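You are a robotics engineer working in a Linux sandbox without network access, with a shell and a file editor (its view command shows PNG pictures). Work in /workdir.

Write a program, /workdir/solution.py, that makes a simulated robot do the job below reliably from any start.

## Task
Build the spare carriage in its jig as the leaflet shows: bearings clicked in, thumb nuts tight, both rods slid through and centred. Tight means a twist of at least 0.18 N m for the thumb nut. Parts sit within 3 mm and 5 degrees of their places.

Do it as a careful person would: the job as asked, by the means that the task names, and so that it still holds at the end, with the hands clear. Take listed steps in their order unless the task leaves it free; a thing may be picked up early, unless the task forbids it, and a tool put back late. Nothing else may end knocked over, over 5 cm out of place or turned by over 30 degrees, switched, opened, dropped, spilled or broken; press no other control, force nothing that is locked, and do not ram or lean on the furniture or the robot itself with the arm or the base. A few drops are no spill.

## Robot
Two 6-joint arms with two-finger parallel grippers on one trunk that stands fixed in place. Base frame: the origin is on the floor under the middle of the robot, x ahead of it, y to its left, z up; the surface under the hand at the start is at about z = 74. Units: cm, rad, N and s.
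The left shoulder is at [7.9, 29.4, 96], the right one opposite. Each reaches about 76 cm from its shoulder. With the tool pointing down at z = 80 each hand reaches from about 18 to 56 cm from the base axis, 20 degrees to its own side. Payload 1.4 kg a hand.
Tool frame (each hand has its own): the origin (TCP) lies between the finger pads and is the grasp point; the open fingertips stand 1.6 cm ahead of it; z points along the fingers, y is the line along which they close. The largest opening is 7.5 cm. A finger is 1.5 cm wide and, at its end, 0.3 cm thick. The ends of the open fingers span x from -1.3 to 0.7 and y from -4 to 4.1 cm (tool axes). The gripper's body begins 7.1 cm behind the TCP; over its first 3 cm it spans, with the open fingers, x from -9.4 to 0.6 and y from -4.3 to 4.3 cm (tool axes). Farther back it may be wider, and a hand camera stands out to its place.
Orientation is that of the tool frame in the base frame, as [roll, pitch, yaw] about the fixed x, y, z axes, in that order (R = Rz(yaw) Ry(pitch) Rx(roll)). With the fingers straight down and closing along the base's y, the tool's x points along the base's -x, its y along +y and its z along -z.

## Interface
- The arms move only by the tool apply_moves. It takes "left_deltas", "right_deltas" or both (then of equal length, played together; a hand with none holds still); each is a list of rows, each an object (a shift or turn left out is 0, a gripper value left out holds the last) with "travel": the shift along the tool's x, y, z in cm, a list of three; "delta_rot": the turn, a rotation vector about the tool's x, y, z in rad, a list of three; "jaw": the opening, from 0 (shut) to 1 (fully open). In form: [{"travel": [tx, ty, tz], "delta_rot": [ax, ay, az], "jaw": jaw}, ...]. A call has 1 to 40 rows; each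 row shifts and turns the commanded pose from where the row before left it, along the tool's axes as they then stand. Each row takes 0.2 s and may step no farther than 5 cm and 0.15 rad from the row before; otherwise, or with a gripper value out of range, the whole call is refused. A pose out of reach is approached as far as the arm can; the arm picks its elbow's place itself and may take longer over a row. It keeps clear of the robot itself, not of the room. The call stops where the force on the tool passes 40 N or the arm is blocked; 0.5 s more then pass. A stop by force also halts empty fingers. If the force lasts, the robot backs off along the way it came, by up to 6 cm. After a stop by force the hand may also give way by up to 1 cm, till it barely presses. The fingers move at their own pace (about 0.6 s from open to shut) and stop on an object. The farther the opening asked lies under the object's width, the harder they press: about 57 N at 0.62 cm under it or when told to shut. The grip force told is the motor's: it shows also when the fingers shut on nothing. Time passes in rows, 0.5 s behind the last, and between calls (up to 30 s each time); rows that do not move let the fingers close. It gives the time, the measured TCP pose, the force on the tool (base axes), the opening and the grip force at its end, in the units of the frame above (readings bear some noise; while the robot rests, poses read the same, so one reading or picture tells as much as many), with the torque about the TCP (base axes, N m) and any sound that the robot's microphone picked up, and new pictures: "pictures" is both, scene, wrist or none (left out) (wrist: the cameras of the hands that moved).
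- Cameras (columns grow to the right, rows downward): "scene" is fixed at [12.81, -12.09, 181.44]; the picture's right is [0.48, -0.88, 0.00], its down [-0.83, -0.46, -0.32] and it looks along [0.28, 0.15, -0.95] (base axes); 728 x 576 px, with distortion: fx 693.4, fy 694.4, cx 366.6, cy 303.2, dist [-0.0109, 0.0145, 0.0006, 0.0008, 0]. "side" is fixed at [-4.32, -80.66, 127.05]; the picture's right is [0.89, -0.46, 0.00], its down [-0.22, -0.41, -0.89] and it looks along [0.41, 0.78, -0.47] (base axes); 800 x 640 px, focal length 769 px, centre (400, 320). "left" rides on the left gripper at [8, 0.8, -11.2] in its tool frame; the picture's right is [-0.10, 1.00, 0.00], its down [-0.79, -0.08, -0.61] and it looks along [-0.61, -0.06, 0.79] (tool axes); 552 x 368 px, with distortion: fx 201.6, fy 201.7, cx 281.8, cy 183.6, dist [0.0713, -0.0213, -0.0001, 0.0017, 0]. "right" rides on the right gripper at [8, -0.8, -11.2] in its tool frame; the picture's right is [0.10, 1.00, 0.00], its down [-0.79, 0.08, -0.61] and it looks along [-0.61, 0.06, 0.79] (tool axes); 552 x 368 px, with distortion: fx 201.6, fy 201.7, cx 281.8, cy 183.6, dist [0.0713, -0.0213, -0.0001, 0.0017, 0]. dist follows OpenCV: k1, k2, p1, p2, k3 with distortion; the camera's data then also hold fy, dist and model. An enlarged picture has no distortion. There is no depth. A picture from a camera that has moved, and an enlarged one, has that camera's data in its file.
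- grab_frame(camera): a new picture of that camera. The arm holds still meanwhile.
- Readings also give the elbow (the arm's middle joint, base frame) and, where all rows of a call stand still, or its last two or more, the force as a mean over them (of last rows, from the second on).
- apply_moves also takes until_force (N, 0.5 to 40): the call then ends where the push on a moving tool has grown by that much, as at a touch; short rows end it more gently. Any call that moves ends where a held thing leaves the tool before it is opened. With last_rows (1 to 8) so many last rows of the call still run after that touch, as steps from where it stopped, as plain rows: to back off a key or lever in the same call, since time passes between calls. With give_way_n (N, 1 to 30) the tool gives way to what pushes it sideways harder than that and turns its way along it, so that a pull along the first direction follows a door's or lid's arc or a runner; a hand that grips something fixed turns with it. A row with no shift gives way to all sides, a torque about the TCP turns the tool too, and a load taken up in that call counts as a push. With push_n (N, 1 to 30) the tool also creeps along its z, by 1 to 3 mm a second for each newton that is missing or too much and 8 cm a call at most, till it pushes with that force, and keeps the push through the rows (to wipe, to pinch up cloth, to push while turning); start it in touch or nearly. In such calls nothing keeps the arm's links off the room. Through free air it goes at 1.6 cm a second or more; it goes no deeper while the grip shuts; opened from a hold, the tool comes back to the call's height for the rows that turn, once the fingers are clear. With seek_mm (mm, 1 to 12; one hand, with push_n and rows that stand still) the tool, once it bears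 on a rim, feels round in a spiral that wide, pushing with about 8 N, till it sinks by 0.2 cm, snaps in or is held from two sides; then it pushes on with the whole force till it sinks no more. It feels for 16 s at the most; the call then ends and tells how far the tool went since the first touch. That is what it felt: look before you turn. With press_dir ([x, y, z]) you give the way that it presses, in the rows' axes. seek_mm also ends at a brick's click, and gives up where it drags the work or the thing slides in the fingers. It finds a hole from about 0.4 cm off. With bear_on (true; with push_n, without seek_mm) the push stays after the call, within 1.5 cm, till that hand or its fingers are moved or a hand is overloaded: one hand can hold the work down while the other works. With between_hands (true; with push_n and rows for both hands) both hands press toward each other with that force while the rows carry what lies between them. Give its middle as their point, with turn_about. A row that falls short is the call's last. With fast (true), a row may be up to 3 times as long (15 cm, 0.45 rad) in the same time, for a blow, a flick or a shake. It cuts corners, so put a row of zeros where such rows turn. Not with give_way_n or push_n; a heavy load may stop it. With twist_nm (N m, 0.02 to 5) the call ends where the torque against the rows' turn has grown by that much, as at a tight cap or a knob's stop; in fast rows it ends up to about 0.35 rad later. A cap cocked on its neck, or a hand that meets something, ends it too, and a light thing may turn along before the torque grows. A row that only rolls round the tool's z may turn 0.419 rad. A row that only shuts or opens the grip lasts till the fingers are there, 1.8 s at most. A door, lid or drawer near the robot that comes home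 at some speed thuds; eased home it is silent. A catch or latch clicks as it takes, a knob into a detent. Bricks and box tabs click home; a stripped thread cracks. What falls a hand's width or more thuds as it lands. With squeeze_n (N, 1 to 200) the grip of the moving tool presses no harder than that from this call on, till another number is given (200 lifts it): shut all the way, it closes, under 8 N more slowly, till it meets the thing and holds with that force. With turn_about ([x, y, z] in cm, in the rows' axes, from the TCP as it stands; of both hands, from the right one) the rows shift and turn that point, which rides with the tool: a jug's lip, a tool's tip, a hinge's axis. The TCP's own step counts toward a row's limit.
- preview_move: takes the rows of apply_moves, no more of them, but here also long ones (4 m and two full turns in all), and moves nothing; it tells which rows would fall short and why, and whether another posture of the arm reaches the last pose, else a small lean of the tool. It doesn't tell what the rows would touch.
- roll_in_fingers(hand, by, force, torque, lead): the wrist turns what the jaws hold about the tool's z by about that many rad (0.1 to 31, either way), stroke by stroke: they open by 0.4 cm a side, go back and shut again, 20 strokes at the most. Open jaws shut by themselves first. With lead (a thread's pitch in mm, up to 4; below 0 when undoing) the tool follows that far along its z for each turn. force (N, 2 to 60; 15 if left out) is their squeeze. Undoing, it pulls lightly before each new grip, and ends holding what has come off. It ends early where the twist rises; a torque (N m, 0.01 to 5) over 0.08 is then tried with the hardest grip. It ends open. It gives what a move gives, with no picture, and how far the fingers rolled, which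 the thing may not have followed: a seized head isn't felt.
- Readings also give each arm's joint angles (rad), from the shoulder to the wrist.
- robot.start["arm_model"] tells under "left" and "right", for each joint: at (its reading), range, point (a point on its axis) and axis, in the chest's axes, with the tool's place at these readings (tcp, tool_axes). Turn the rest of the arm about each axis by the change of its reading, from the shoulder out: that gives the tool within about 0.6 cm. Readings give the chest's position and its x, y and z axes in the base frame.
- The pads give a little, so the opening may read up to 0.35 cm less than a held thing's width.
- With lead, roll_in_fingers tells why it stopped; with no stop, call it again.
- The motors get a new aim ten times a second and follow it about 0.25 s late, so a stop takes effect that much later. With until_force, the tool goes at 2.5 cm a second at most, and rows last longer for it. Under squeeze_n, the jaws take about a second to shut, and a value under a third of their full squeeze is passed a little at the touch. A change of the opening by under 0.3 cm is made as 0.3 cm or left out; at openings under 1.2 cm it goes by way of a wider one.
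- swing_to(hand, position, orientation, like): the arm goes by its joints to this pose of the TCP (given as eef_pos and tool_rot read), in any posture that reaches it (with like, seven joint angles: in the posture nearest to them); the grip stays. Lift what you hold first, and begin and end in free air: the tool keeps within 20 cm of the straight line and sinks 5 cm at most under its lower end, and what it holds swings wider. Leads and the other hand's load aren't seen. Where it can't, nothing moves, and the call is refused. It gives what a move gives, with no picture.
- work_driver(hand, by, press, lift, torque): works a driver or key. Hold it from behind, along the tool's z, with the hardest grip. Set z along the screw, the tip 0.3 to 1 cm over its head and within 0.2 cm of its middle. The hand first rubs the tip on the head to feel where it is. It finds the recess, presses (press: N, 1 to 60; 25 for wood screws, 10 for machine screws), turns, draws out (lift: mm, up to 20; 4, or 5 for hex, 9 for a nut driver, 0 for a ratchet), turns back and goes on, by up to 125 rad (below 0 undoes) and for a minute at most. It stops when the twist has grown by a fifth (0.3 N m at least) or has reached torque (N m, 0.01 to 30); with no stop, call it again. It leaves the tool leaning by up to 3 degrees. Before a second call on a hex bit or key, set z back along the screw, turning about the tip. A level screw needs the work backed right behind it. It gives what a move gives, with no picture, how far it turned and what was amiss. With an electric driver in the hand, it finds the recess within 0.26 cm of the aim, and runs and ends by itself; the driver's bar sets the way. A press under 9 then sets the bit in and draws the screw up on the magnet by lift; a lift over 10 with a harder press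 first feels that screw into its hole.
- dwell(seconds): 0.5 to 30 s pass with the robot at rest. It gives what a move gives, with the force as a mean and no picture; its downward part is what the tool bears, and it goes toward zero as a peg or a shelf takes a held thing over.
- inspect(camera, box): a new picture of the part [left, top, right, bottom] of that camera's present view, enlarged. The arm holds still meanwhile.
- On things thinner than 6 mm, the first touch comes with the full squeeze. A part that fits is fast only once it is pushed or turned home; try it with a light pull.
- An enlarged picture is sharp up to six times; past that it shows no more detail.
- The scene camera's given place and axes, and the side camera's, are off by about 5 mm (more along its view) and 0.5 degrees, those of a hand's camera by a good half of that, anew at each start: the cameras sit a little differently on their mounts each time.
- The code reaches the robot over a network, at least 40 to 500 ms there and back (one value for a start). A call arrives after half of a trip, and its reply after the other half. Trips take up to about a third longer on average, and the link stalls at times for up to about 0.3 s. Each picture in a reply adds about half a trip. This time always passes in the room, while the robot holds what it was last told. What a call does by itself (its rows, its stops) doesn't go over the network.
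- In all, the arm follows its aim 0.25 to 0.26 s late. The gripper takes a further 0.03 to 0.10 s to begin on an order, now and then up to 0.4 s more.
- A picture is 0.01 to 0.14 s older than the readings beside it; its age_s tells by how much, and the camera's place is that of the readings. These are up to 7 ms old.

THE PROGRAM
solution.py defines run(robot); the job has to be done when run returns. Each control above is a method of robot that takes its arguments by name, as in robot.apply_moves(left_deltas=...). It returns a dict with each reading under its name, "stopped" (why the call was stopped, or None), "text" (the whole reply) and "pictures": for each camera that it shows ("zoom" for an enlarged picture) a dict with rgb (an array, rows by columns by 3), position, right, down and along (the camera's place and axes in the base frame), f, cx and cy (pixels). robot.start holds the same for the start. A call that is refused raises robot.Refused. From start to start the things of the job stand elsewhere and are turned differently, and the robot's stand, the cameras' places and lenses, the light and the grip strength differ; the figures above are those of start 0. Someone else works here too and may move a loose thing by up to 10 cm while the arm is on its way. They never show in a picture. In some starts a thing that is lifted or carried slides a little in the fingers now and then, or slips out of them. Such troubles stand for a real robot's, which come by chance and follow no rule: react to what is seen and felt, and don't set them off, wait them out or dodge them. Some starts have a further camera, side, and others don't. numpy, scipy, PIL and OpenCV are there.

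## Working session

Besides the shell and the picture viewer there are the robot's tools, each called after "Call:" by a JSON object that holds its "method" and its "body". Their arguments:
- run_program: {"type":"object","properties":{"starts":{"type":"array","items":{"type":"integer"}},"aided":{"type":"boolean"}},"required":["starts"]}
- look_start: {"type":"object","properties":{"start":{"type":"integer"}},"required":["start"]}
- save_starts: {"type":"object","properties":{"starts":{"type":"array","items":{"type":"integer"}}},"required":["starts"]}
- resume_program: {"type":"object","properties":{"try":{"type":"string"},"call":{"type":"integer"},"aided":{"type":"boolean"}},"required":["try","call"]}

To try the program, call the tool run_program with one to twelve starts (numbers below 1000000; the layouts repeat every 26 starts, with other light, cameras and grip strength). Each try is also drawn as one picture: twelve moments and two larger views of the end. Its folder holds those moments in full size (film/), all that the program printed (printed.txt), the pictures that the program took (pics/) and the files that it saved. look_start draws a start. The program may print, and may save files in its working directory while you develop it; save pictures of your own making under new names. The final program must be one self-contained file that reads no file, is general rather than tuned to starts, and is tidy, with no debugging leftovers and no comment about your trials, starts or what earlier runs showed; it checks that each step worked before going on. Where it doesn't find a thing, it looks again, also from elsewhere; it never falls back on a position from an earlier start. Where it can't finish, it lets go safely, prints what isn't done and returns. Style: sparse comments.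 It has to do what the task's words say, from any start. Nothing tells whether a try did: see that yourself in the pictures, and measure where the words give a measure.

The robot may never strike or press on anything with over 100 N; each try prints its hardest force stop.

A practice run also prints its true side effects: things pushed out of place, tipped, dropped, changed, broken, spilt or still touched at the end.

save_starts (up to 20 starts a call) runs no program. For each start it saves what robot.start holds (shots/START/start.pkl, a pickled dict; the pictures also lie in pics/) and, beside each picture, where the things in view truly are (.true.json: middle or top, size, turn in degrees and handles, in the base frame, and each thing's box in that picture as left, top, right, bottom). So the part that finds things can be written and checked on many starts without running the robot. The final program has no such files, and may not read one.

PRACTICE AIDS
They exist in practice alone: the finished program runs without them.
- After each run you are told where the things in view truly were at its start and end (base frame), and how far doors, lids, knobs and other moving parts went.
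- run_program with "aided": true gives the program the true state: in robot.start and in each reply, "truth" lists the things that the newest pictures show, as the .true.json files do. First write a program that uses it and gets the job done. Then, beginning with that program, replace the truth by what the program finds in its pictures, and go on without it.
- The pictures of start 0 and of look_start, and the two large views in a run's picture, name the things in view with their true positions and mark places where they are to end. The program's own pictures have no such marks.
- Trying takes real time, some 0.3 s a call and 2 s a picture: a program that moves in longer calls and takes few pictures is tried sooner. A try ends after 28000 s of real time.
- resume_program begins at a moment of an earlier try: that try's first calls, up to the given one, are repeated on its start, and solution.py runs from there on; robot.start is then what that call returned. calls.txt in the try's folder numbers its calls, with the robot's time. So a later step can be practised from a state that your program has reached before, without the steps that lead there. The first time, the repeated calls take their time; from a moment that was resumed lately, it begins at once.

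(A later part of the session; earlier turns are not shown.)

```bash
cd /workdir && cat src/g_bench.py
```

```text
# ---------------------------------------------------------------- moving about and looking

TILES = ([20, 0, 296, 184], [256, 0, 532, 184])
# Poses to look from, for the left arm and mirrored for the right: x, y, z, heading, tilt.
VIEWS = [(30, 35, 100, 0, 0), (30, 12, 100, -15, 0), (52, 22, 102, -5, 20)]
MORE_VIEWS = [(40, 42, 100, 15, 10), (42, 4, 98, -30, 15), (24, 24, 97, -10, -5), (55, 36, 102, 8, 25)]
JIG_VIEWS = [(44, 10, 98, 0, 10), (44, -4, 98, -15, 20), (36, 18, 99, 0, 0), (52, 16, 100, 0, 20)]
PARKED = (26, 48, 98, 35, 5)


def footprint(centre, radius, height=1.0):
    return np.vstack([ring(radius, z, 12) for z in (-height, height)]) + centre


class Bench:
    """The two arms, and what is known of the things on the table."""

    def __init__(self, robot):
        self.arms = self.right, self.left = Arm(robot, "right"), Arm(robot, "left")
        self.things = [Thing(PLATFORM, Pose(p=TABLE * UP))]
        self.jig = self.table = self.busy = None
        self.failures = []

    def listen(self):
        for arm in self.arms:
            arm.heard = ""

    def heard(self, sound):
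        return any(sound in arm.heard for arm in self.arms)

    def room(self, *without):
        return Room([t for t in self.things if t not in without])

    def loose(self, *kinds):
        return [t for t in self.things if t.kind in kinds and not t.mounted]

    def lacking(self, kind):
        return COUNTS[kind] - sum(t.kind is kind and t.mounted for t in self.things)

    def failed(self, thing):
        return sum(norm((p - thing.pose.p)[:2]) < 1.5 for p in self.failures)

    def likeliest(self, kind):
        """The loose things of a kind that are most to be believed in."""
        return sorted(self.loose(kind), key=lambda t: 0.25 * self.failed(t) - t.merit)[:self.lacking(kind)]

    def prune(self, keep=None):
        """Forgets doubtful parts beyond the number that there must be."""
        for kind in SMALL:
            sure = self.likeliest(kind) + [keep]
            self.things = [t for t in self.things if t not in self.loose(kind) or t in sure or t.merit > 1.45]

    def raised(self, arm, q, height):
        J = arm.kin.jacobian(q)
        out = unit((arm.pose(q).p - arm.kin.base) * (1, 1, 0))
        step = np.linalg.solve(np.array([out @ J[:3, 1:3], J[2, 1:3]]) + [[0, -6], [0, 0]], [-0.3 * height, height])
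        return np.clip(q + np.r_[0, step, 0, 0, 0], LIMITS[:, 0] + 0.04, LIMITS[:, 1] - 0.04)

    def travel(self, arm, pose, jaw=None):
        """Goes to a pose in free air, rising on the way as far as is needed to clear things."""
        if self.busy is not arm:
            if self.busy:
                self.park(self.busy)
            arm.resume()
        self.busy = arm
        if norm(pose.p - arm.pose().p) > 12:
            arm.trim = Pose()
        room, start, goal = self.room(arm.held), arm.links(), arm.solve(arm.reachable(pose, 0.7))[0]
        width = max(arm.width, jaw or 0)

        def clearance(q):
            tool = arm.pose(q)
            load = room.distance((tool @ arm.hold)(arm.held.kind.points)) if arm.held else 9
            return min(room.clearance(arm, tool, width), load)

        enough, routes = min(2.0, 0.8 * clearance(start), 0.8 * clearance(goal)), []
        for height in (0, 3, 6, 10, 15):
            stops = [start, self.raised(arm, start, height), self.raised(arm, goal, height), goal] if height else [start, goal]
            least = min(clearance(q) for a, b in zip(stops, stops[1:]) for q in arm.sweep(a, b, 1.5))
            routes.append((least, [q for a, b in zip(stops, stops[1:]) for q in arm.sweep(a, b)]))
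            if least >= enough:
                break
        if jaw is not None:
            arm.jaw = min(jaw, OPENING)
        note('travel', arm.side, pose.p, 'rise', height, 'least', float(best(routes)[0]))  #DBG
        arm.glide(best(routes)[1], rest=2)

    def visit(self, arm, view, jaw=None):
        x, y, z, heading, tilt = view
        pose = Pose(tool_axes(arm.sign * heading * RAD, tilt * RAD), [x, arm.sign * y, z])
        while arm.solve(pose)[1] < 0.2 and pose.p[2] > 92:
            pose = pose.moved(-UP)
        self.travel(arm, pose, jaw)

    def park(self, arm):
        self.visit(arm, PARKED)
        self.busy = None

    def rise(self, arm, height, step=1.5):
        above = lambda: arm.reachable(arm.pose().moved(height * UP))
        while height > 1 and arm.solve(above())[1] < 0.03:
            height -= 0.5
        arm.move(above(), step, free=False)

    def assembly(self):
        """The carriage as far as it is built."""
        return PLATE + [s.placed(self.jig.inv() @ t.pose) for t in self.things if t.mounted for s in t.kind.solids]

    def occluders(self, arm, pic):
        return [pic.hand] + ([(arm.held.kind.solids, arm.eye.inv() @ arm.hold)] if arm.held else [])

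    def sight(self, arm, pics=None):
        """Fits the jig in a picture, and corrects the arm's model by it."""
        pics = pics or [arm.look_at(self.jig(footprint(-UP, 11)))]
        pose, _, spread = arm.expect(self.jig)
        doubt, solids, others = math.sqrt(max(np.linalg.eigvalsh(spread[:2, :2]))), STAND + self.assembly(), self.occluders(arm, pics[0])
        span = int(np.clip(pics[0].f / max(pose.p[2], 5) * (2.5 * doubt + 0.6), 12, 120))
        start = slide(pics[0], solids, pose, others, span, turns=np.arange(-2, 3) * 0.035 if doubt > 1 else (0.0,))
        firm = np.linalg.inv(4 * spread + np.linalg.inv(stiffness(0.5, 0.015)))
        fit = Fit(pics, solids, start, firm, others, prior=pose, reaches=(10, 7, 4, 2.5))
        note('sight', arm.side, 'doubt', doubt, 'sup', fit.support, fit.count, twist(pose, fit.pose) * [1, 1, 1, 57, 57, 57]); snap('sight', fit, pics)  #DBG
        if fit.support < 0.6 or fit.count < 100:
            return False
        arm.learn(self.jig, fit)
        arm.anchor(self.jig, fit.pose)
        return True

    def glimpse(self, arm, pic):
        """Corrects the hand's place by a part of the jig that a picture happens to show."""
        pose, scale = pic.pose.inv() @ self.jig, pic.f / norm(self.jig.p - pic.pose.p)
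        fit = Fit([pic], STAND + self.assembly(), pose, stiffness(vec(0.4, 0.4, 0.15), 0.002, pic.pose.R.T), [pic.hand],
                  reaches=(0.6 * scale, 0.25 * scale, 5, 2.5))
        note('glimpse', fit.support, fit.count, twist(self.jig, pic.pose @ fit.pose)[:3]); snap('glimpse', fit, [pic])  #DBG
        if fit.support > 0.6 and fit.count > 80:
            arm.anchor(self.jig, fit.pose)
            pic.pose = arm.camera()

    def locate_jig(self):
        arm = self.right
        for view in JIG_VIEWS:
            self.visit(arm, view, 0.0)
            pic = arm.look([115, 0, 437, 215])
            fit = find_jig(pic)
            note('jig', fit.support, fit.count); snap('jig', fit, [pic])  #DBG
            if fit.support > 0.62 and fit.count > 150:
                seen = pic.pose @ fit.pose
                self.jig = Pose(rot(wrap(math.atan2(seen.R[1, 0], seen.R[0, 0]), math.pi) * UP), vec(*seen.p[:2], DECK))
                if seen.R[:, 0] @ self.jig.R[:, 0] < 0:
                    fit.pose = fit.pose @ Pose(rot(math.pi * UP))
                arm.learn(self.jig, fit)
                self.things += [Thing(HOLDER, self.jig), Thing(CARRIAGE, self.jig)]
                return
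        raise Stuck("the jig was not found")

    def calibrate(self, arm):
        """Looks at the jig from several sides, to learn how the arm's readings err."""
        out = unit((self.jig.p - arm.kin.base) * (1, 1, 0))
        seen = 0
        for turn, tilt, height, aside in ((0, 15, 18, 0), (35, 20, 13, 0), (-35, 30, 9, 0), (0, 45, 8, 0),
                                          (-20, 10, 12, 14), (20, 25, 16, 6), (0, 30, 14, -4), (-15, 20, 18, 4)):
            pose = Pose(tool_axes(math.atan2(out[1], out[0]) + arm.sign * turn * RAD, tilt * RAD),
                        self.jig.p + height * UP - 0.6 * height * math.tan(tilt * RAD) * out + vec(-1, arm.sign * aside, 0))
            for _ in range(10):
                if arm.solve(pose)[1] > 0.5:
                    self.travel(arm, pose)
                    seen += self.sight(arm)
                    break
                pose = pose.moved(-2 * out)
            if seen == 5:
                return
        if seen < 3:
            raise Stuck("the " + arm.side + " hand's camera did not find the jig")

    def scan(self, arm, views):
        pics = []
        for view in views:
            self.visit(arm, view, 0.0)
            pics += [arm.look(tile) for tile in TILES]
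        return pics

    def survey(self):
        for arm in self.arms:
            if not arm.find_fingers():
                self.visit(arm, VIEWS[0])
                arm.find_fingers()
        self.park(self.left)
        self.locate_jig()
        pics = []
        for arm in self.arms:
            self.calibrate(arm)
            pics += self.scan(arm, VIEWS[::-1])
        if not self.find_fixtures(pics):
            pics += self.scan(self.left, MORE_VIEWS) + self.scan(self.right, MORE_VIEWS)
            if not self.find_fixtures(pics):
                raise Stuck("the cover or the rods were not found")
        self.list_parts(pics)

    def find_fixtures(self, pics):
        self.table = find_table(pics)
        found = [Thing(HOLDER, self.jig)]
        for kind, z, hx, hy in ((BOARD, 0.8, 7, 10), (COVER_REST, 1.9, 2.5, 6.2), (ROD_REST, 0.8, 4, 6)):
            merit, pose = find_slab(pics, TABLE + z, hx, hy, found)
            found.append(Thing(kind, pose.moved(-z * UP), merit))
        merit, pose = find_leaflet(pics)
        found.append(Thing(LEAFLET, pose, merit))
        _, board, cover_rest, rod_rest, leaflet = found
        note('fixtures', [(t.kind.name, round(float(t.merit), 2), t.pose.p[:2]) for t in found])  #DBG
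        if min(cover_rest.merit, rod_rest.merit) < 0.65:
            return False
        self.things += [t for t in found[1:] if t.merit > 0.5] + [Thing(COVER, cover_rest.pose.moved(RESTS[COVER] * UP), 2)]
        self.things += [Thing(ROD, rod_rest.pose @ Pose(ALONG, [x, 0, RESTS[ROD]]), 2) for x in (2.2, -2.2)]
        return True

    def list_parts(self, pics):
        sightings = [(t, pic, norm(t.pose.p - pic.pose.p)) for pic in pics for t in PartFinder(pic, self.things, self.table, 0.8).parts()]
        kept = []
        for thing, pic, distance in sorted(sightings, key=lambda s: 0.012 * s[2] - s[0].merit):
            if all(other is pic or norm(thing.pose.p - t.pose.p) > 0.5 + 0.06 * distance for t, other in kept):
                kept.append((thing, pic))
        found = [self.at_rest(t) for t, _ in kept]
        self.things = [t for t in self.things if t not in self.loose(*SMALL)] + found
        self.prune()
        for t in found: note('part', t.kind.name, t.pose.p, t.pose.R[:, 2], float(t.merit))  #DBG

    def list_large(self, pics, kind):
        """Puts down where the cover or the rods may be now: on their rest or on the table."""
        self.things = [t for t in self.things if t not in self.loose(kind)]
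        rest = self.loose(COVER_REST if kind is COVER else ROD_REST)[0]
        taken = [t for t in self.things if t.kind not in SMALL and t.kind is not PLATFORM]
        if kind is ROD:
            merit, pose = find_slab(pics, TABLE + 0.8, 4, 6, [t for t in taken if t is not rest])
            rest.pose = pose.moved(-0.8 * UP) if merit > 0.65 else rest.pose
            self.things += [Thing(ROD, rest.pose @ Pose(ALONG, [x, 0, RESTS[ROD]]), 0.5) for x in (2.2, -2.2)]
            merit, pose = find_rod(pics, self.table, taken)
            self.things += [Thing(ROD, pose, 1 + merit)] * bool(merit > 0.35)
        else:
            merit, pose = find_slab(pics, TABLE + 0.5, 2.5, 6.2, taken)
            self.things.append(Thing(COVER, pose.moved(-0.25 * UP) if merit > 0.65 else rest.pose.moved(RESTS[COVER] * UP), 2))
        note('large', kind.name, float(merit), pose.p, pose.R[:, 1])  #DBG

    def at_rest(self, part):
        """Sets a fitted part upright or level, and on what is under it, where it is nearly so."""
        axis = part.pose.R[:, 2]
        if abs(axis[2]) > 0.997 or abs(axis[2]) < 0.07:
            resting = unit(axis * ((0, 0, 1) if abs(axis[2]) > 0.5 else (1, 1, 0)))
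            part.pose, axis = part.pose.turned(swing(axis, resting)), resting
        lift = floor_at(self.things, part.pose.p) + part.kind.extent(axis) - part.pose.p[2]
        part.pose = part.pose.moved(lift * (lift > -0.55) * UP)
        return part

    def group(self, thing):
        """The thing, with the rest that it lies on and whatever else lies there."""
        for rest in self.loose(COVER_REST, ROD_REST):
            load = [t for t in self.loose(COVER, ROD) if t.pose.p[2] > TABLE + 1.5 and covered(t.pose.p, [rest], 0)]
            if thing in load:
                return [rest] + load
        return [thing]

    def refit(self, pic, thing, reach):
        """Corrects the place of a flat or long thing; gives by how much it is seen too high, or None."""
        group, centre = self.group(thing), thing.pose.p
        placed = lambda things: [s.placed(thing.pose.inv() @ t.pose) for t in things for s in t.kind.solids]
        solids, rest = placed(group), placed(t for t in group if t is not thing)
        firm = stiffness(vec(reach, reach, 0.25), vec(0.008, 0.008, 0.08), pic.pose.R.T)
        pose, scale, fits = pic.pose.inv() @ thing.pose, pic.f / norm(centre - pic.pose.p), []
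        for yaw in (None, 0, 0.035, -0.035, 0.07, -0.07):
            start = pose if yaw is None else slide(pic, solids, pic.pose.inv() @ thing.pose.turned(yaw * UP), [pic.hand], int(reach * scale))
            fits.append(Fit([pic], solids, start, firm, [pic.hand], (max(0.3 * scale, 6), max(0.12 * scale, 4), 3, 2.5), pose))
            if fits[-1].support > 0.8:
                break
        fit = max(fits, key=lambda f: f.support)
        own = Fit([pic], thing.kind.solids, fit.pose, stiffness(0.05, 0.005), [pic.hand, (rest, fit.pose)], (4, 2.5))
        seen = pic.pose @ fit.pose
        note('refit', thing.kind.name, np.array([f.support for f in fits]), fit.count, 'own', own.support, own.count, twist(thing.pose, seen) * [1, 1, 1, 57, 57, 57]); snap('refit', fit, [pic])  #DBG
        if fit.support < 0.4 or own.support < 0.5 or own.count < 30:
            return None
        yaw = twist(thing.pose, seen)[5]
        for t in group:
            t.pose = t.pose.turned(yaw * UP, centre).moved((seen.p - centre) * (1, 1, 0))
        return seen.p[2] - centre[2]

    def look_around(self, arm, centre, radius):
        """Brings the parts near a place up to date; gives those that were seen."""
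        pic = arm.look_at(footprint(centre, radius))
        if norm(centre - self.jig.p) < 14:
            self.glimpse(arm, pic)
        for thing in self.loose(BOARD, COVER):
            if np.linalg.norm(thing.pose(thing.kind.points) - centre, axis=1).min() < 5:
                self.refit(pic, thing, 1.2)
        finder = PartFinder(pic, self.things, self.table)
        found = [self.at_rest(t) for t in finder.parts() if norm(t.pose.p - centre) < 2 * radius]
        for thing in self.loose(*SMALL):
            if finder.shows(thing.pose.p) and norm(thing.pose.p - centre) < radius or any(
                    norm(thing.pose.p - t.pose.p) < 1.6 for t in found):
                self.things.remove(thing)
        self.things += found
        for t in found: note('  seen', t.kind.name, t.pose.p, t.pose.R[:, 2], np.round(t.info, 2)); snap('seen', t.fit, [pic])  #DBG
        return found

    def measure(self, arm, thing, enough=0.5):
        """Fits a loose thing in a close picture; its size tells how high the hand is."""
        kind = thing.kind
        if kind not in SMALL:
            high = self.refit(arm.look_at(thing.pose(1.2 * kind.points)), thing, 1.5)
            arm.trim = arm.trim.moved(-(high or 0) * UP)
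            return high is not None
        pic = arm.look_at(footprint(thing.pose.p, 2.0), kind.zoom)
        pose, others = pic.pose.inv() @ thing.pose, [pic.hand]
        if covered(thing.pose.p, self.loose(CARRIAGE), 0.5):
            others.append((self.assembly(), pic.pose.inv() @ self.jig))
        scale = pic.f / norm(pose.p)
        reaches = (max(0.2 * scale, 6), max(0.08 * scale, 4), 3, 2.5)
        starts = pose, slide(pic, kind.solids, pose, others, int(0.8 * scale))
        fit = max((Fit([pic], kind.solids, start, stiffness(0.4, 0.12), others, reaches) for start in starts), key=lambda f: f.support)
        seen = pic.pose @ fit.pose
        note('measure', kind.name, fit.support, fit.count, seen.p - thing.pose.p, seen.R[:, 2]); snap('measure', fit, [pic])  #DBG
        if fit.support < enough or fit.count < 30:
            return False
        thing.pose = seen
        arm.trim = arm.trim.moved(self.at_rest(thing).pose.p - seen.p)
        return True

    def measure_held(self, arm, close=None):
        """Fits the held thing between the fingers."""
        kind, tool = arm.held.kind, arm.eye.inv()
        if kind is ROD:
            return self.measure_rod(arm, close)
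        pic = close or arm.look_at((arm.pose() @ arm.hold)(kind.points * 1.15), kind.zoom)
        pitch = 0.15 if kind in SMALL else 0.04
        firm, scale = stiffness(vec(0.2, 0.05, 0.2), vec(0.03, pitch, 0.03), tool.R), pic.f / 14
        reaches, fits = (max(0.15 * scale, 6), max(0.06 * scale, 4), 3, 2.5), []
        turns = (0,) if kind is BEARING and abs(arm.hold.R[1, 2]) > 0.9 else (0, 2 * pitch, -2 * pitch)
        for turn, x, z in itertools.product(turns, (0, -0.35, 0.35), (0, 0.35, -0.3)):
            start = tool @ arm.hold.moved([x, 0, z]).turned([0, turn, 0])
            fits.append(Fit([pic], kind.solids, start, firm, [pic.hand], reaches))
            if fits[0].support > 0.6 or fits[-1].support > 0.8:
                break
        fit = max(fits, key=lambda f: f.support * min(f.count, 60) + 5 * (f is fits[0]))
        note('held', kind.name, fit.support, fit.count, len(fits), twist(arm.hold, arm.eye @ fit.pose) * [1, 1, 1, 57, 57, 57], 'w', float(arm.width)); snap('held', fit, [pic])  #DBG
        if fit.support > 0.45 and fit.count > 25:
            arm.hold = arm.eye @ fit.pose

    def measure_rod(self, arm, close):
        """A held rod's sides tell how it lies across the fingers, its ends how far it has slid and dipped."""
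        whole, pose = arm.look_at((arm.pose() @ arm.hold)(ROD.points * 1.15)), arm.eye.inv() @ arm.hold
        pics = [whole] + [close] * bool(close)
        firm = stiffness(vec(0.01, 0.05, 0.01), vec(0.03, 0.001, 0.03), arm.eye.R.T)
        fit = Fit(pics, ROD.solids, pose, firm, [whole.hand], (8, 5, 3, 2.5))
        if fit.support > 0.45 and fit.count > 25:
            pose = fit.pose
        shift, clearness = rod_end([whole], pose, [whole.hand], -1, 1.6)
        if clearness > 10:
            pose = pose @ Pose(p=shift * UP)
        dip = close and rod_tip(close, pose)
        if dip is not None:
            pose = pose.turned(cross(pose.R[:, 2], dip) / 19, pose(-10 * UP))
        note('held rod', fit.support, fit.count, 'rear', float(shift), float(clearness), 'tip moved', (arm.eye @ pose)(10 * UP) - arm.hold(10 * UP), 'w', float(arm.width)); snap('held', fit, pics)  #DBG
        arm.hold = arm.eye @ pose

    def seen_at(self, arm, kind, seat, heights, enough=0.6):
        """The pose in which a thing that was let go is seen at or over its seat, or None."""
        pic = arm.look_at(seat(kind.points * 1.3) + np.mean(heights) * UP, kind.zoom)
        others, scale = [pic.hand, (self.assembly(), pic.pose.inv() @ self.jig)], pic.f / norm(seat.p - pic.pose.p)
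        firm = stiffness(vec(0.1, 0.1, 0.3), 0.05, pic.pose.R.T)
        fits = [Fit([pic], kind.solids, pic.pose.inv() @ seat.moved(h * UP), firm, others, (0.2 * scale, 0.1 * scale, 3, 2.5))
                for h in heights]
        fit = max(fits, key=lambda f: f.support * min(f.count, 60) + 4 * (f is fits[0]))
        note('seen at', kind.name, np.array([f.support for f in fits]), fit.count, twist(seat, pic.pose @ fit.pose) * [1, 1, 1, 57, 57, 57]); snap('seated', fit, [pic])  #DBG
        return pic.pose @ fit.pose if fit.support > enough and fit.count > 30 else None
```

```bash
cd /workdir && cat src/h_fetch.py
```

```text
# ---------------------------------------------------------------- fetching things

# How far from its seat a part first meets its guide, and how hard it is held (N).
ENTRY = {BEARING: 0.6, IDLER: 1.6, SPACER: 3.6, COVER: 1.6, NUT: 1.1, ROD: 14.8}
SQUEEZE = {BEARING: 200, IDLER: 25, SPACER: 25, COVER: 40, NUT: 40, ROD: 200}
ROD_SHORT = 6.2      # a rod is let go so far before its seat, and taken anew by its end


def stations(kind, seat):
    """The poses through which the hand has to take a part at its seat, each with the lift needed there."""
    if kind is ROD:
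        return [(seat @ Pose(p=-back * UP), 2) for back in (ROD_SHORT, 11, ENTRY[ROD] + 1.5)]
    if kind is NUT:
        return [(seat.moved(0.6 * UP).turned(turn * UP), 2) for turn in (0, -0.9)]
    return [(seat.moved((0 if kind is BEARING else 0.3) * UP), ENTRY[kind] + 1.2)]


def leaning(kind, axis, rods):
    """For a thing set down with this axis: how far from rest it is, and how far from how it is needed."""
    upright, flat = math.acos(min(1, abs(axis[2]))), math.asin(min(1, abs(axis[2])))
    if kind is BEARING:
        skew = math.acos(min(1, abs(unit(axis * (1, 1, 0)) @ rods)))
        return flat / 32, skew + 2 * (skew > 40 * RAD)
    if kind is NUT and (axis[2] < 0 or upright > 45 * RAD):
        return flat / 15, 4.0
    return {ROD: flat / 4, COVER: upright / 10, SPACER: upright / 22}.get(kind, upright / 32), 0.0


class Fetcher(Bench):
    def placing(self, arm, room, kind, hold, width, place, margin, short=0.0):
        """The best of the poses in which a thing held so can be brought to its place, or so far short of it."""
        choices, back, clear = [], hold.inv(), 0.04 if kind is BEARING else CLEAR
        for seat in seatings(kind, place):
            if (seat.R @ back.R)[2, 2] < -0.5:
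                eases = []
                for station, lift in stations(kind, seat):
                    eases.append(room.ease(arm, (station @ back).moved(short * UP), (width + 0.65, width), clear, lift, margin))
                    if eases[-1] is None:
                        break
                else:
                    choices.append((min(eases), seat))
        return best(choices)

    def free_spots(self, room, kind, place):
        """Bare places on the table, handy for the arm that is nearest to the place."""
        base = min((arm.kin.base for arm in self.arms), key=lambda b: norm(b - place.p))
        points = grid(TABLE + 0.8, 1.5, (24, -46, 62, 46)).reshape(-1, 3)
        flat = spatial.cKDTree(room.points[room.points[:, 2] < TABLE + 8, :2])
        free = np.minimum(flat.query(points[:, :2])[0], inset(self.table, points) - 2) * (room.slabs.distance(points - 0.5 * UP) > 0)
        free -= {COVER: 4.5, ROD: 5.5}.get(kind, 0)
        merit = 0.4 * np.minimum(free, 5) - 0.05 * np.abs(np.linalg.norm((points - base)[:, :2], axis=1) - 46)
        merit -= 0.02 * np.abs(points[:, 1] - 0.3 * base[1])
        spots = []
        for i in np.argsort(-merit):
            if free[i] > 2.6 and len(spots) < 12 and all(norm(points[i] - p) > 5 for _, p in spots):
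                spots.append((merit[i], points[i]))
        return spots

    def staging(self, arm, room, kind, hold, width, spots, lenience=1.0):
        """The best way to set a thing down so that it comes to rest as it is needed."""
        attitudes = []
        for yaw, tilt in itertools.product(np.arange(24) * 15 * RAD, TILTS):
            R = tool_axes(yaw, tilt)
            lean, amiss = leaning(kind, R @ hold.R[:, 2], self.jig.R[:, 1])
            depth = -np.min(hold(kind.points) @ R[2] - R[2] @ hold.p)
            fingers = min(R[2] @ (vec(x, 0, 1.49) - hold.p) for x in (FRONT, -0.65))
            drop = max(0.03, 0.15 - fingers - depth)
            if lean < lenience * RAD and drop < 0.6 * lenience:
                attitudes.append((1.7 * lean / RAD + amiss + 2 * drop, R, depth + drop))
        found = None
        for cost, R, height in sorted(attitudes, key=lambda a: a[0]):
            for merit, spot in spots:
                if found and 1.6 + merit - cost < found[0]:
                    break
                tool = Pose(R, vec(*spot[:2], TABLE + height) - R @ hold.p)
                ease = room.ease(arm, tool, (width + 1.0,))
                if ease is not None and (not found or ease + merit - cost > found[0]):
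                    points = (tool @ hold)(kind.points)
                    if room.tree.query(points)[0].min() > 0.8 and inset(self.table, points).min() > 1:
                        found = ease + merit - cost, tool
        return found

    def choose(self, thing, place, arms, near=None):
        """The best grip: one that serves for the place as well, else one to set the thing down with."""
        room, options = self.room(thing), {}
        for grip in grips(thing):
            for arm in arms:
                ease = room.ease(arm, grip.tool, (grip.span + 0.7, grip.width), lift=3)
                if ease is not None:
                    merit = ease - grip.cost - (0.8 * near.gap(grip.tool)[1] if near else 0)
                    options[arm, grip.key] = best([(merit, arm, grip), options.get((arm, grip.key), (None,))])
        options = sorted(options.values(), key=lambda o: -o[0])
        spots = self.free_spots(room, thing.kind, place)
        for margin in (1.0, 0.6, None, 0.3) if thing.kind in SMALL else (1.0, 0.6, 0.3, None):
            found = None
            for merit, arm, grip in options:
                if found and merit + (1.3 if margin else 2.8) < found[0]:
                    break
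                then = (self.placing(arm, room, thing.kind, grip.hold, grip.width, place, margin) if margin else
                        self.staging(arm, room, thing.kind, grip.hold, grip.width, spots))
                if then and (not found or merit + then[0] > found[0]):
                    found = merit + then[0], arm, grip
            if found:
                note('plan', thing.kind.name, thing.pose.p, thing.pose.R[:, 2], found[1].side, 'margin', margin, 'merit', float(found[0]), 'z', found[2].tool.R[:, 2], 'y', found[2].tool.R[:, 1])  #DBG
                return found
        return None

    def opening(self, arm, thing, grip):
        room = self.room(thing)
        return next((grip.span + more for more in (1.8, 1.4, 1.0) if room.clearance(arm, grip.tool, grip.span + more) > 0.25),
                    grip.span + 0.7)

    def pick(self, thing, place):
        """Takes the thing up; gives the arm that holds it, or None."""
        plan = self.choose(thing, place, self.arms)
        if not plan:
            if thing.kind in SMALL:
                self.rake(thing)
            return None
        _, arm, grip = plan
        for _ in range(3):
            self.travel(arm, grip.tool.moved(5.5 * UP), grip.span + 1.8)
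            thing = self.find_again(arm, thing)
            plan = thing and not self.fast(thing, place) and self.choose(thing, place, [arm], grip.tool)
            if not plan:
                return None
            before, (_, arm, grip) = grip, plan
            shift, turn = before.tool.gap(grip.tool)
            if shift < 2.5 and turn < 0.4:
                break
        else:
            self.travel(arm, grip.tool.moved(4 * UP))
        return arm if self.take(arm, thing, grip) else None

    def take(self, arm, thing, grip):
        arm.jaw = self.opening(arm, thing, grip)
        arm.move(grip.tool.moved(3.0 * UP), 1.5)
        arm.move(grip.tool.moved(2.2 * UP))
        before = thing.pose
        if not self.measure(arm, thing):
            self.rise(arm, 4)
            return False
        tool = grip.tool.moved(thing.pose.p - before.p)
        long = 1 if thing.kind is COVER else 2
        if abs(before.R[2, long]) < 0.9:
            tool = tool.turned(swing(before.R[:, long], thing.pose.R[:, long])[2] * UP, thing.pose.p)
        arm.move(tool.moved(1.6 * UP))
        arm.settle(tool.moved(1.5 * UP), TIP, 0.12, 3)
        arm.move(tool, 0.5, free=False)
        arm.settle(tool, TIP, 0.15, 2)
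        note('at grip', arm.miss(tool, grip.hold.p))  #DBG
        if arm.miss(tool, TIP)[2] < -0.15:
            arm.press(0 * UP, 2)
        arm.shut(SQUEEZE[thing.kind])
        note('shut', float(arm.width), 'of', float(grip.width))  #DBG
        if not -min(0.6, grip.width / 2) < arm.width - grip.width < 0.15 or thing.kind is BEARING and self.heard("snap"):
            arm.open(grip.span + 1.0)
            self.rise(arm, 5)
            return False
        pitch = rotvec(arm.pose().R.T @ tool.R) * (0, 1, 0)
        arm.held, arm.gripped = thing, arm.width
        arm.hold = Pose(rot(pitch) @ grip.hold.R, arm.pose().inv()(thing.pose.p) * (1, 0, 1))
        self.rise(arm, 4.5, 1.0)
        self.measure_held(arm)
        return True

    def find_again(self, arm, thing):
        """Looks for the thing at its place and then around it; it may have been moved."""
        kind, centre = thing.kind, thing.pose.p
        if kind not in SMALL:
            self.look_around(arm, centre, 7)
            found = thing if self.measure(arm, thing) else None
        else:
            nearest = lambda radius: min((t for t in self.look_around(arm, centre, radius) if t.kind is kind),
                                         key=lambda t: norm(t.pose.p - centre), default=None)
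            found = nearest(5)
            if not found or norm(found.pose.p - centre) > 2.5:
                found = thing if self.measure(arm, thing, 0.45 if covered(centre, self.loose(CARRIAGE), 0) else 0.62) else nearest(13)
        self.things = [t for t in self.things if t not in (thing, found)] + [found] * bool(found)
        self.prune(found)
        return found

    def raking(self, thing):
        """The best stroke that draws a part to a handier place with the side of the shut fingers."""
        room, choices, centre = self.room(thing), [], thing.pose.p
        points = thing.pose(thing.kind.points)
        top = points[:, 2].max()
        for arm, skew in itertools.product(self.arms, (0, 8, -8, 18, -18, 30, -30, 45, -45)):
            out = rot(skew * RAD * UP) @ unit((centre - arm.kin.base) * (1, 1, 0))
            heading, edge = math.atan2(out[1], out[0]), np.max((points - centre) @ out)
            for length in (3, 4.5, 6):
                track = centre - np.linspace(1, length, 8)[:, None] * out
                free = min(room.tree.query(track)[0].min(), room.slabs.distance(track * (1, 1, 0) + (TABLE + 0.4) * UP).min())
                if free < edge + 0.7:
                    break
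                handy = min(free - edge, 2.5) / 2.5 - 0.25 * max(0, norm((track[-1] - arm.kin.base)[:2]) - 67.5)
                for roll, tilt, beyond in itertools.product((90, -90), range(45, 70, 4), (1.0, 0.6, 0.2, -0.3, -0.8, -1.2)):
                    R = tool_axes(heading, tilt * RAD, roll * RAD)
                    sunk = max(0, beyond) * math.tan((80 - tilt) * RAD)
                    tool = Pose(R, vec(*(centre + (edge + beyond) * out)[:2], top + 0.22 - sunk) - 1.49 * R[:, 2])
                    eases = [room.ease(arm, tool.moved(-back * out), (0.0,), 0.05, 2.5) for back in (0, length)]
                    if None not in eases:
                        choices.append((min(eases) + handy + 1.5 * min(beyond, 0.7) + sunk, arm, tool, -length * out))
        return best(choices)

    def rake(self, thing):
        for _ in range(2):
            plan = self.raking(thing)
            if not plan:
                return
            _, arm, tool, stroke = plan
            self.travel(arm, tool.moved(5 * UP + 0.3 * stroke), 0.0)
            before, thing = thing.pose.p, self.find_again(arm, thing)
            if not thing or norm(thing.pose.p - before) > 3:
                return
        arm.move(arm.reachable(tool.moved(2 * UP)))
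        plan = self.measure(arm, thing) and self.raking(thing)
        if plan and plan[1] is arm:
            _, arm, tool, stroke = plan
            note('rake', thing.kind.name, thing.pose.p, arm.side, tool.R[:, 2], tool.R[:, 0], tool.p + 1.49 * tool.R[:, 2] - thing.pose.p, stroke, 'spare', arm.solve(tool)[1])  #DBG
            if arm.pose().gap(tool)[1] > 0.3:
                self.rise(arm, 4)
                self.travel(arm, tool.moved(4 * UP))
            arm.move(tool.moved(1.5 * UP))
            arm.settle(tool.moved(1.2 * UP), TIP, 0.12, 3)
            arm.move(tool, 0.4, free=False)
            note('  at', arm.miss(tool, TIP)); arm.look_at(footprint(thing.pose.p, 3))  #DBG
            arm.glide(arm.line(tool, tool.moved(stroke), 0.3), -2.0 * UP, push=True)
            note('  end', arm.miss(tool.moved(stroke), TIP)); arm.look_at(footprint(thing.pose.p + stroke, 5))  #DBG
            arm.press(0 * UP, 2)
            thing.pose = thing.pose.moved(stroke)
        self.rise(arm, 5)

    def let_go(self, arm, more=0.7):
        thing = arm.held
        thing.pose = arm.pose() @ arm.hold
        arm.open(arm.width + more + 0.2)
        return thing

    def lay_down(self, thing):
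        """Takes it that a thing has come to rest below where it was."""
        axis, centre = thing.pose.R[:, 2], thing.pose.p
        if thing.kind is COVER:
            R, height = rot(swing(axis, UP)) @ thing.pose.R, 0.25
        else:
            axis = UP if abs(axis[2]) > 0.7 and thing.kind is not ROD else unit(axis * (1, 1, 0))
            R, height = about(axis), thing.kind.extent(axis)
        if any(covered(centre, [rest], 0) for rest in self.loose({ROD: ROD_REST, COVER: COVER_REST}.get(thing.kind))):
            thing.pose = Pose(R, vec(*centre[:2], TABLE + RESTS[thing.kind]))
        else:
            thing.pose = Pose(R, vec(*centre[:2], floor_at([t for t in self.things if t is not thing], centre) + height))

    def set_down(self, arm, place):
        kind, room = arm.held.kind, self.room(arm.held)
        spots = self.free_spots(room, kind, place)
        found = self.staging(arm, room, kind, arm.hold, arm.width, spots) or self.staging(arm, room, kind, arm.hold, arm.width, spots, 6)
        if not found:
            raise Stuck("there is no place to set the " + kind.name + " down")
        tool = found[1]
        note('stage', tool.p, (tool @ arm.hold).R[:, 2])  #DBG
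        self.travel(arm, tool.moved(4 * UP))
        arm.move(tool.moved(0.8 * UP))
        for depth in (0, 0.25, 0.5):
            arm.move(tool.moved(-depth * UP), 0.4, free=False)
            if arm.miss(tool.moved(-depth * UP), arm.hold.p)[2] < -0.15:
                break
        self.lay_down(self.let_go(arm, 1.0))
        self.rise(arm, 5)

    def search(self, kind):
        for views in (VIEWS, MORE_VIEWS):
            pics = self.scan(self.left, views) + self.scan(self.right, views)
            if views is VIEWS:
                first = pics
            if kind not in SMALL:
                self.failures = []
                self.list_large(first + pics * (views is not VIEWS), kind)
            self.list_parts(first + pics * (views is not VIEWS))
            if any(self.failed(t) < 3 for t in self.likeliest(kind)):
                return
        self.failures = []

    def lodged(self, kind, place):
        """A thing that sits on this place's guide already, or None."""
        return next((t for t in self.loose(kind) if all(arm.held is not t for arm in self.arms)
                     and norm((t.pose.p - place.p)[:2]) < 0.7 and abs(t.pose.R[:, 2] @ place.R[:, 2]) > 0.95), None)

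    def fast(self, thing, place):
        """Whether a thing must not be lifted, since the plate would come up with it."""
        return thing is self.lodged(thing.kind, place) and (thing.kind is NUT or thing.kind is BEARING and self.heard("snap"))

    def fetch(self, kind, place):
        """Ends with a part of this kind in a hand that can bring it to the place, or with one lodged there."""
        searches = 0
        for _ in range(16):
            arm, lodged = next((a for a in self.arms if a.held), None), self.lodged(kind, place)
            things = [lodged] if lodged else [t for t in self.likeliest(kind) if self.failed(t) < 3]
            if arm:
                found = not lodged and self.placing(arm, self.room(arm.held), kind, arm.hold, arm.width + 0.1, place,
                                                    0.25, 0.2 * (kind is BEARING))
                if found:
                    return arm, found[1]
                self.set_down(arm, place)
            elif lodged and (self.failed(lodged) or self.fast(lodged, place)):
                self.failures = []
                return None, None
            elif things:
                thing = min(things, key=lambda t: norm(t.pose.p - place.p) + 20 * self.failed(t))
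                self.failures.append(thing.pose.p)
                if self.pick(thing, place):
                    self.failures.pop()
            elif searches < 3:
                searches += 1
                self.search(kind)
        raise Stuck("no " + kind.name + " could be " + ("fetched" if things else "found"))

    def recover(self):
        """After a move was stopped: sees what the hand still holds, and gets clear."""
        arm = self.busy
        arm.read(arm.robot.dwell(seconds=1.0))
        arm.resume()
        thing, arm.held = arm.held, arm.held if arm.holds() else None
        if thing and not arm.held and arm.width > 0.4:
            arm.held, arm.gripped = thing, arm.width
            self.rise(arm, 3, 1.0)
            self.set_down(arm, self.jig)
        elif thing and not arm.held:
            thing.pose = arm.pose() @ arm.hold
            self.lay_down(thing)
        elif not thing and arm.jaw == 0 and arm.width > 0.4:
            arm.open(arm.width + 1.2)
        elif thing and thing.kind is ROD:
            arm.move(arm.reachable(arm.pose().moved(-2.5 * (arm.pose() @ arm.hold).R[:, 2])), 0.5, free=False)
        self.rise(arm, 4, 1.0)
        if arm.held:
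            self.measure_held(arm)
```

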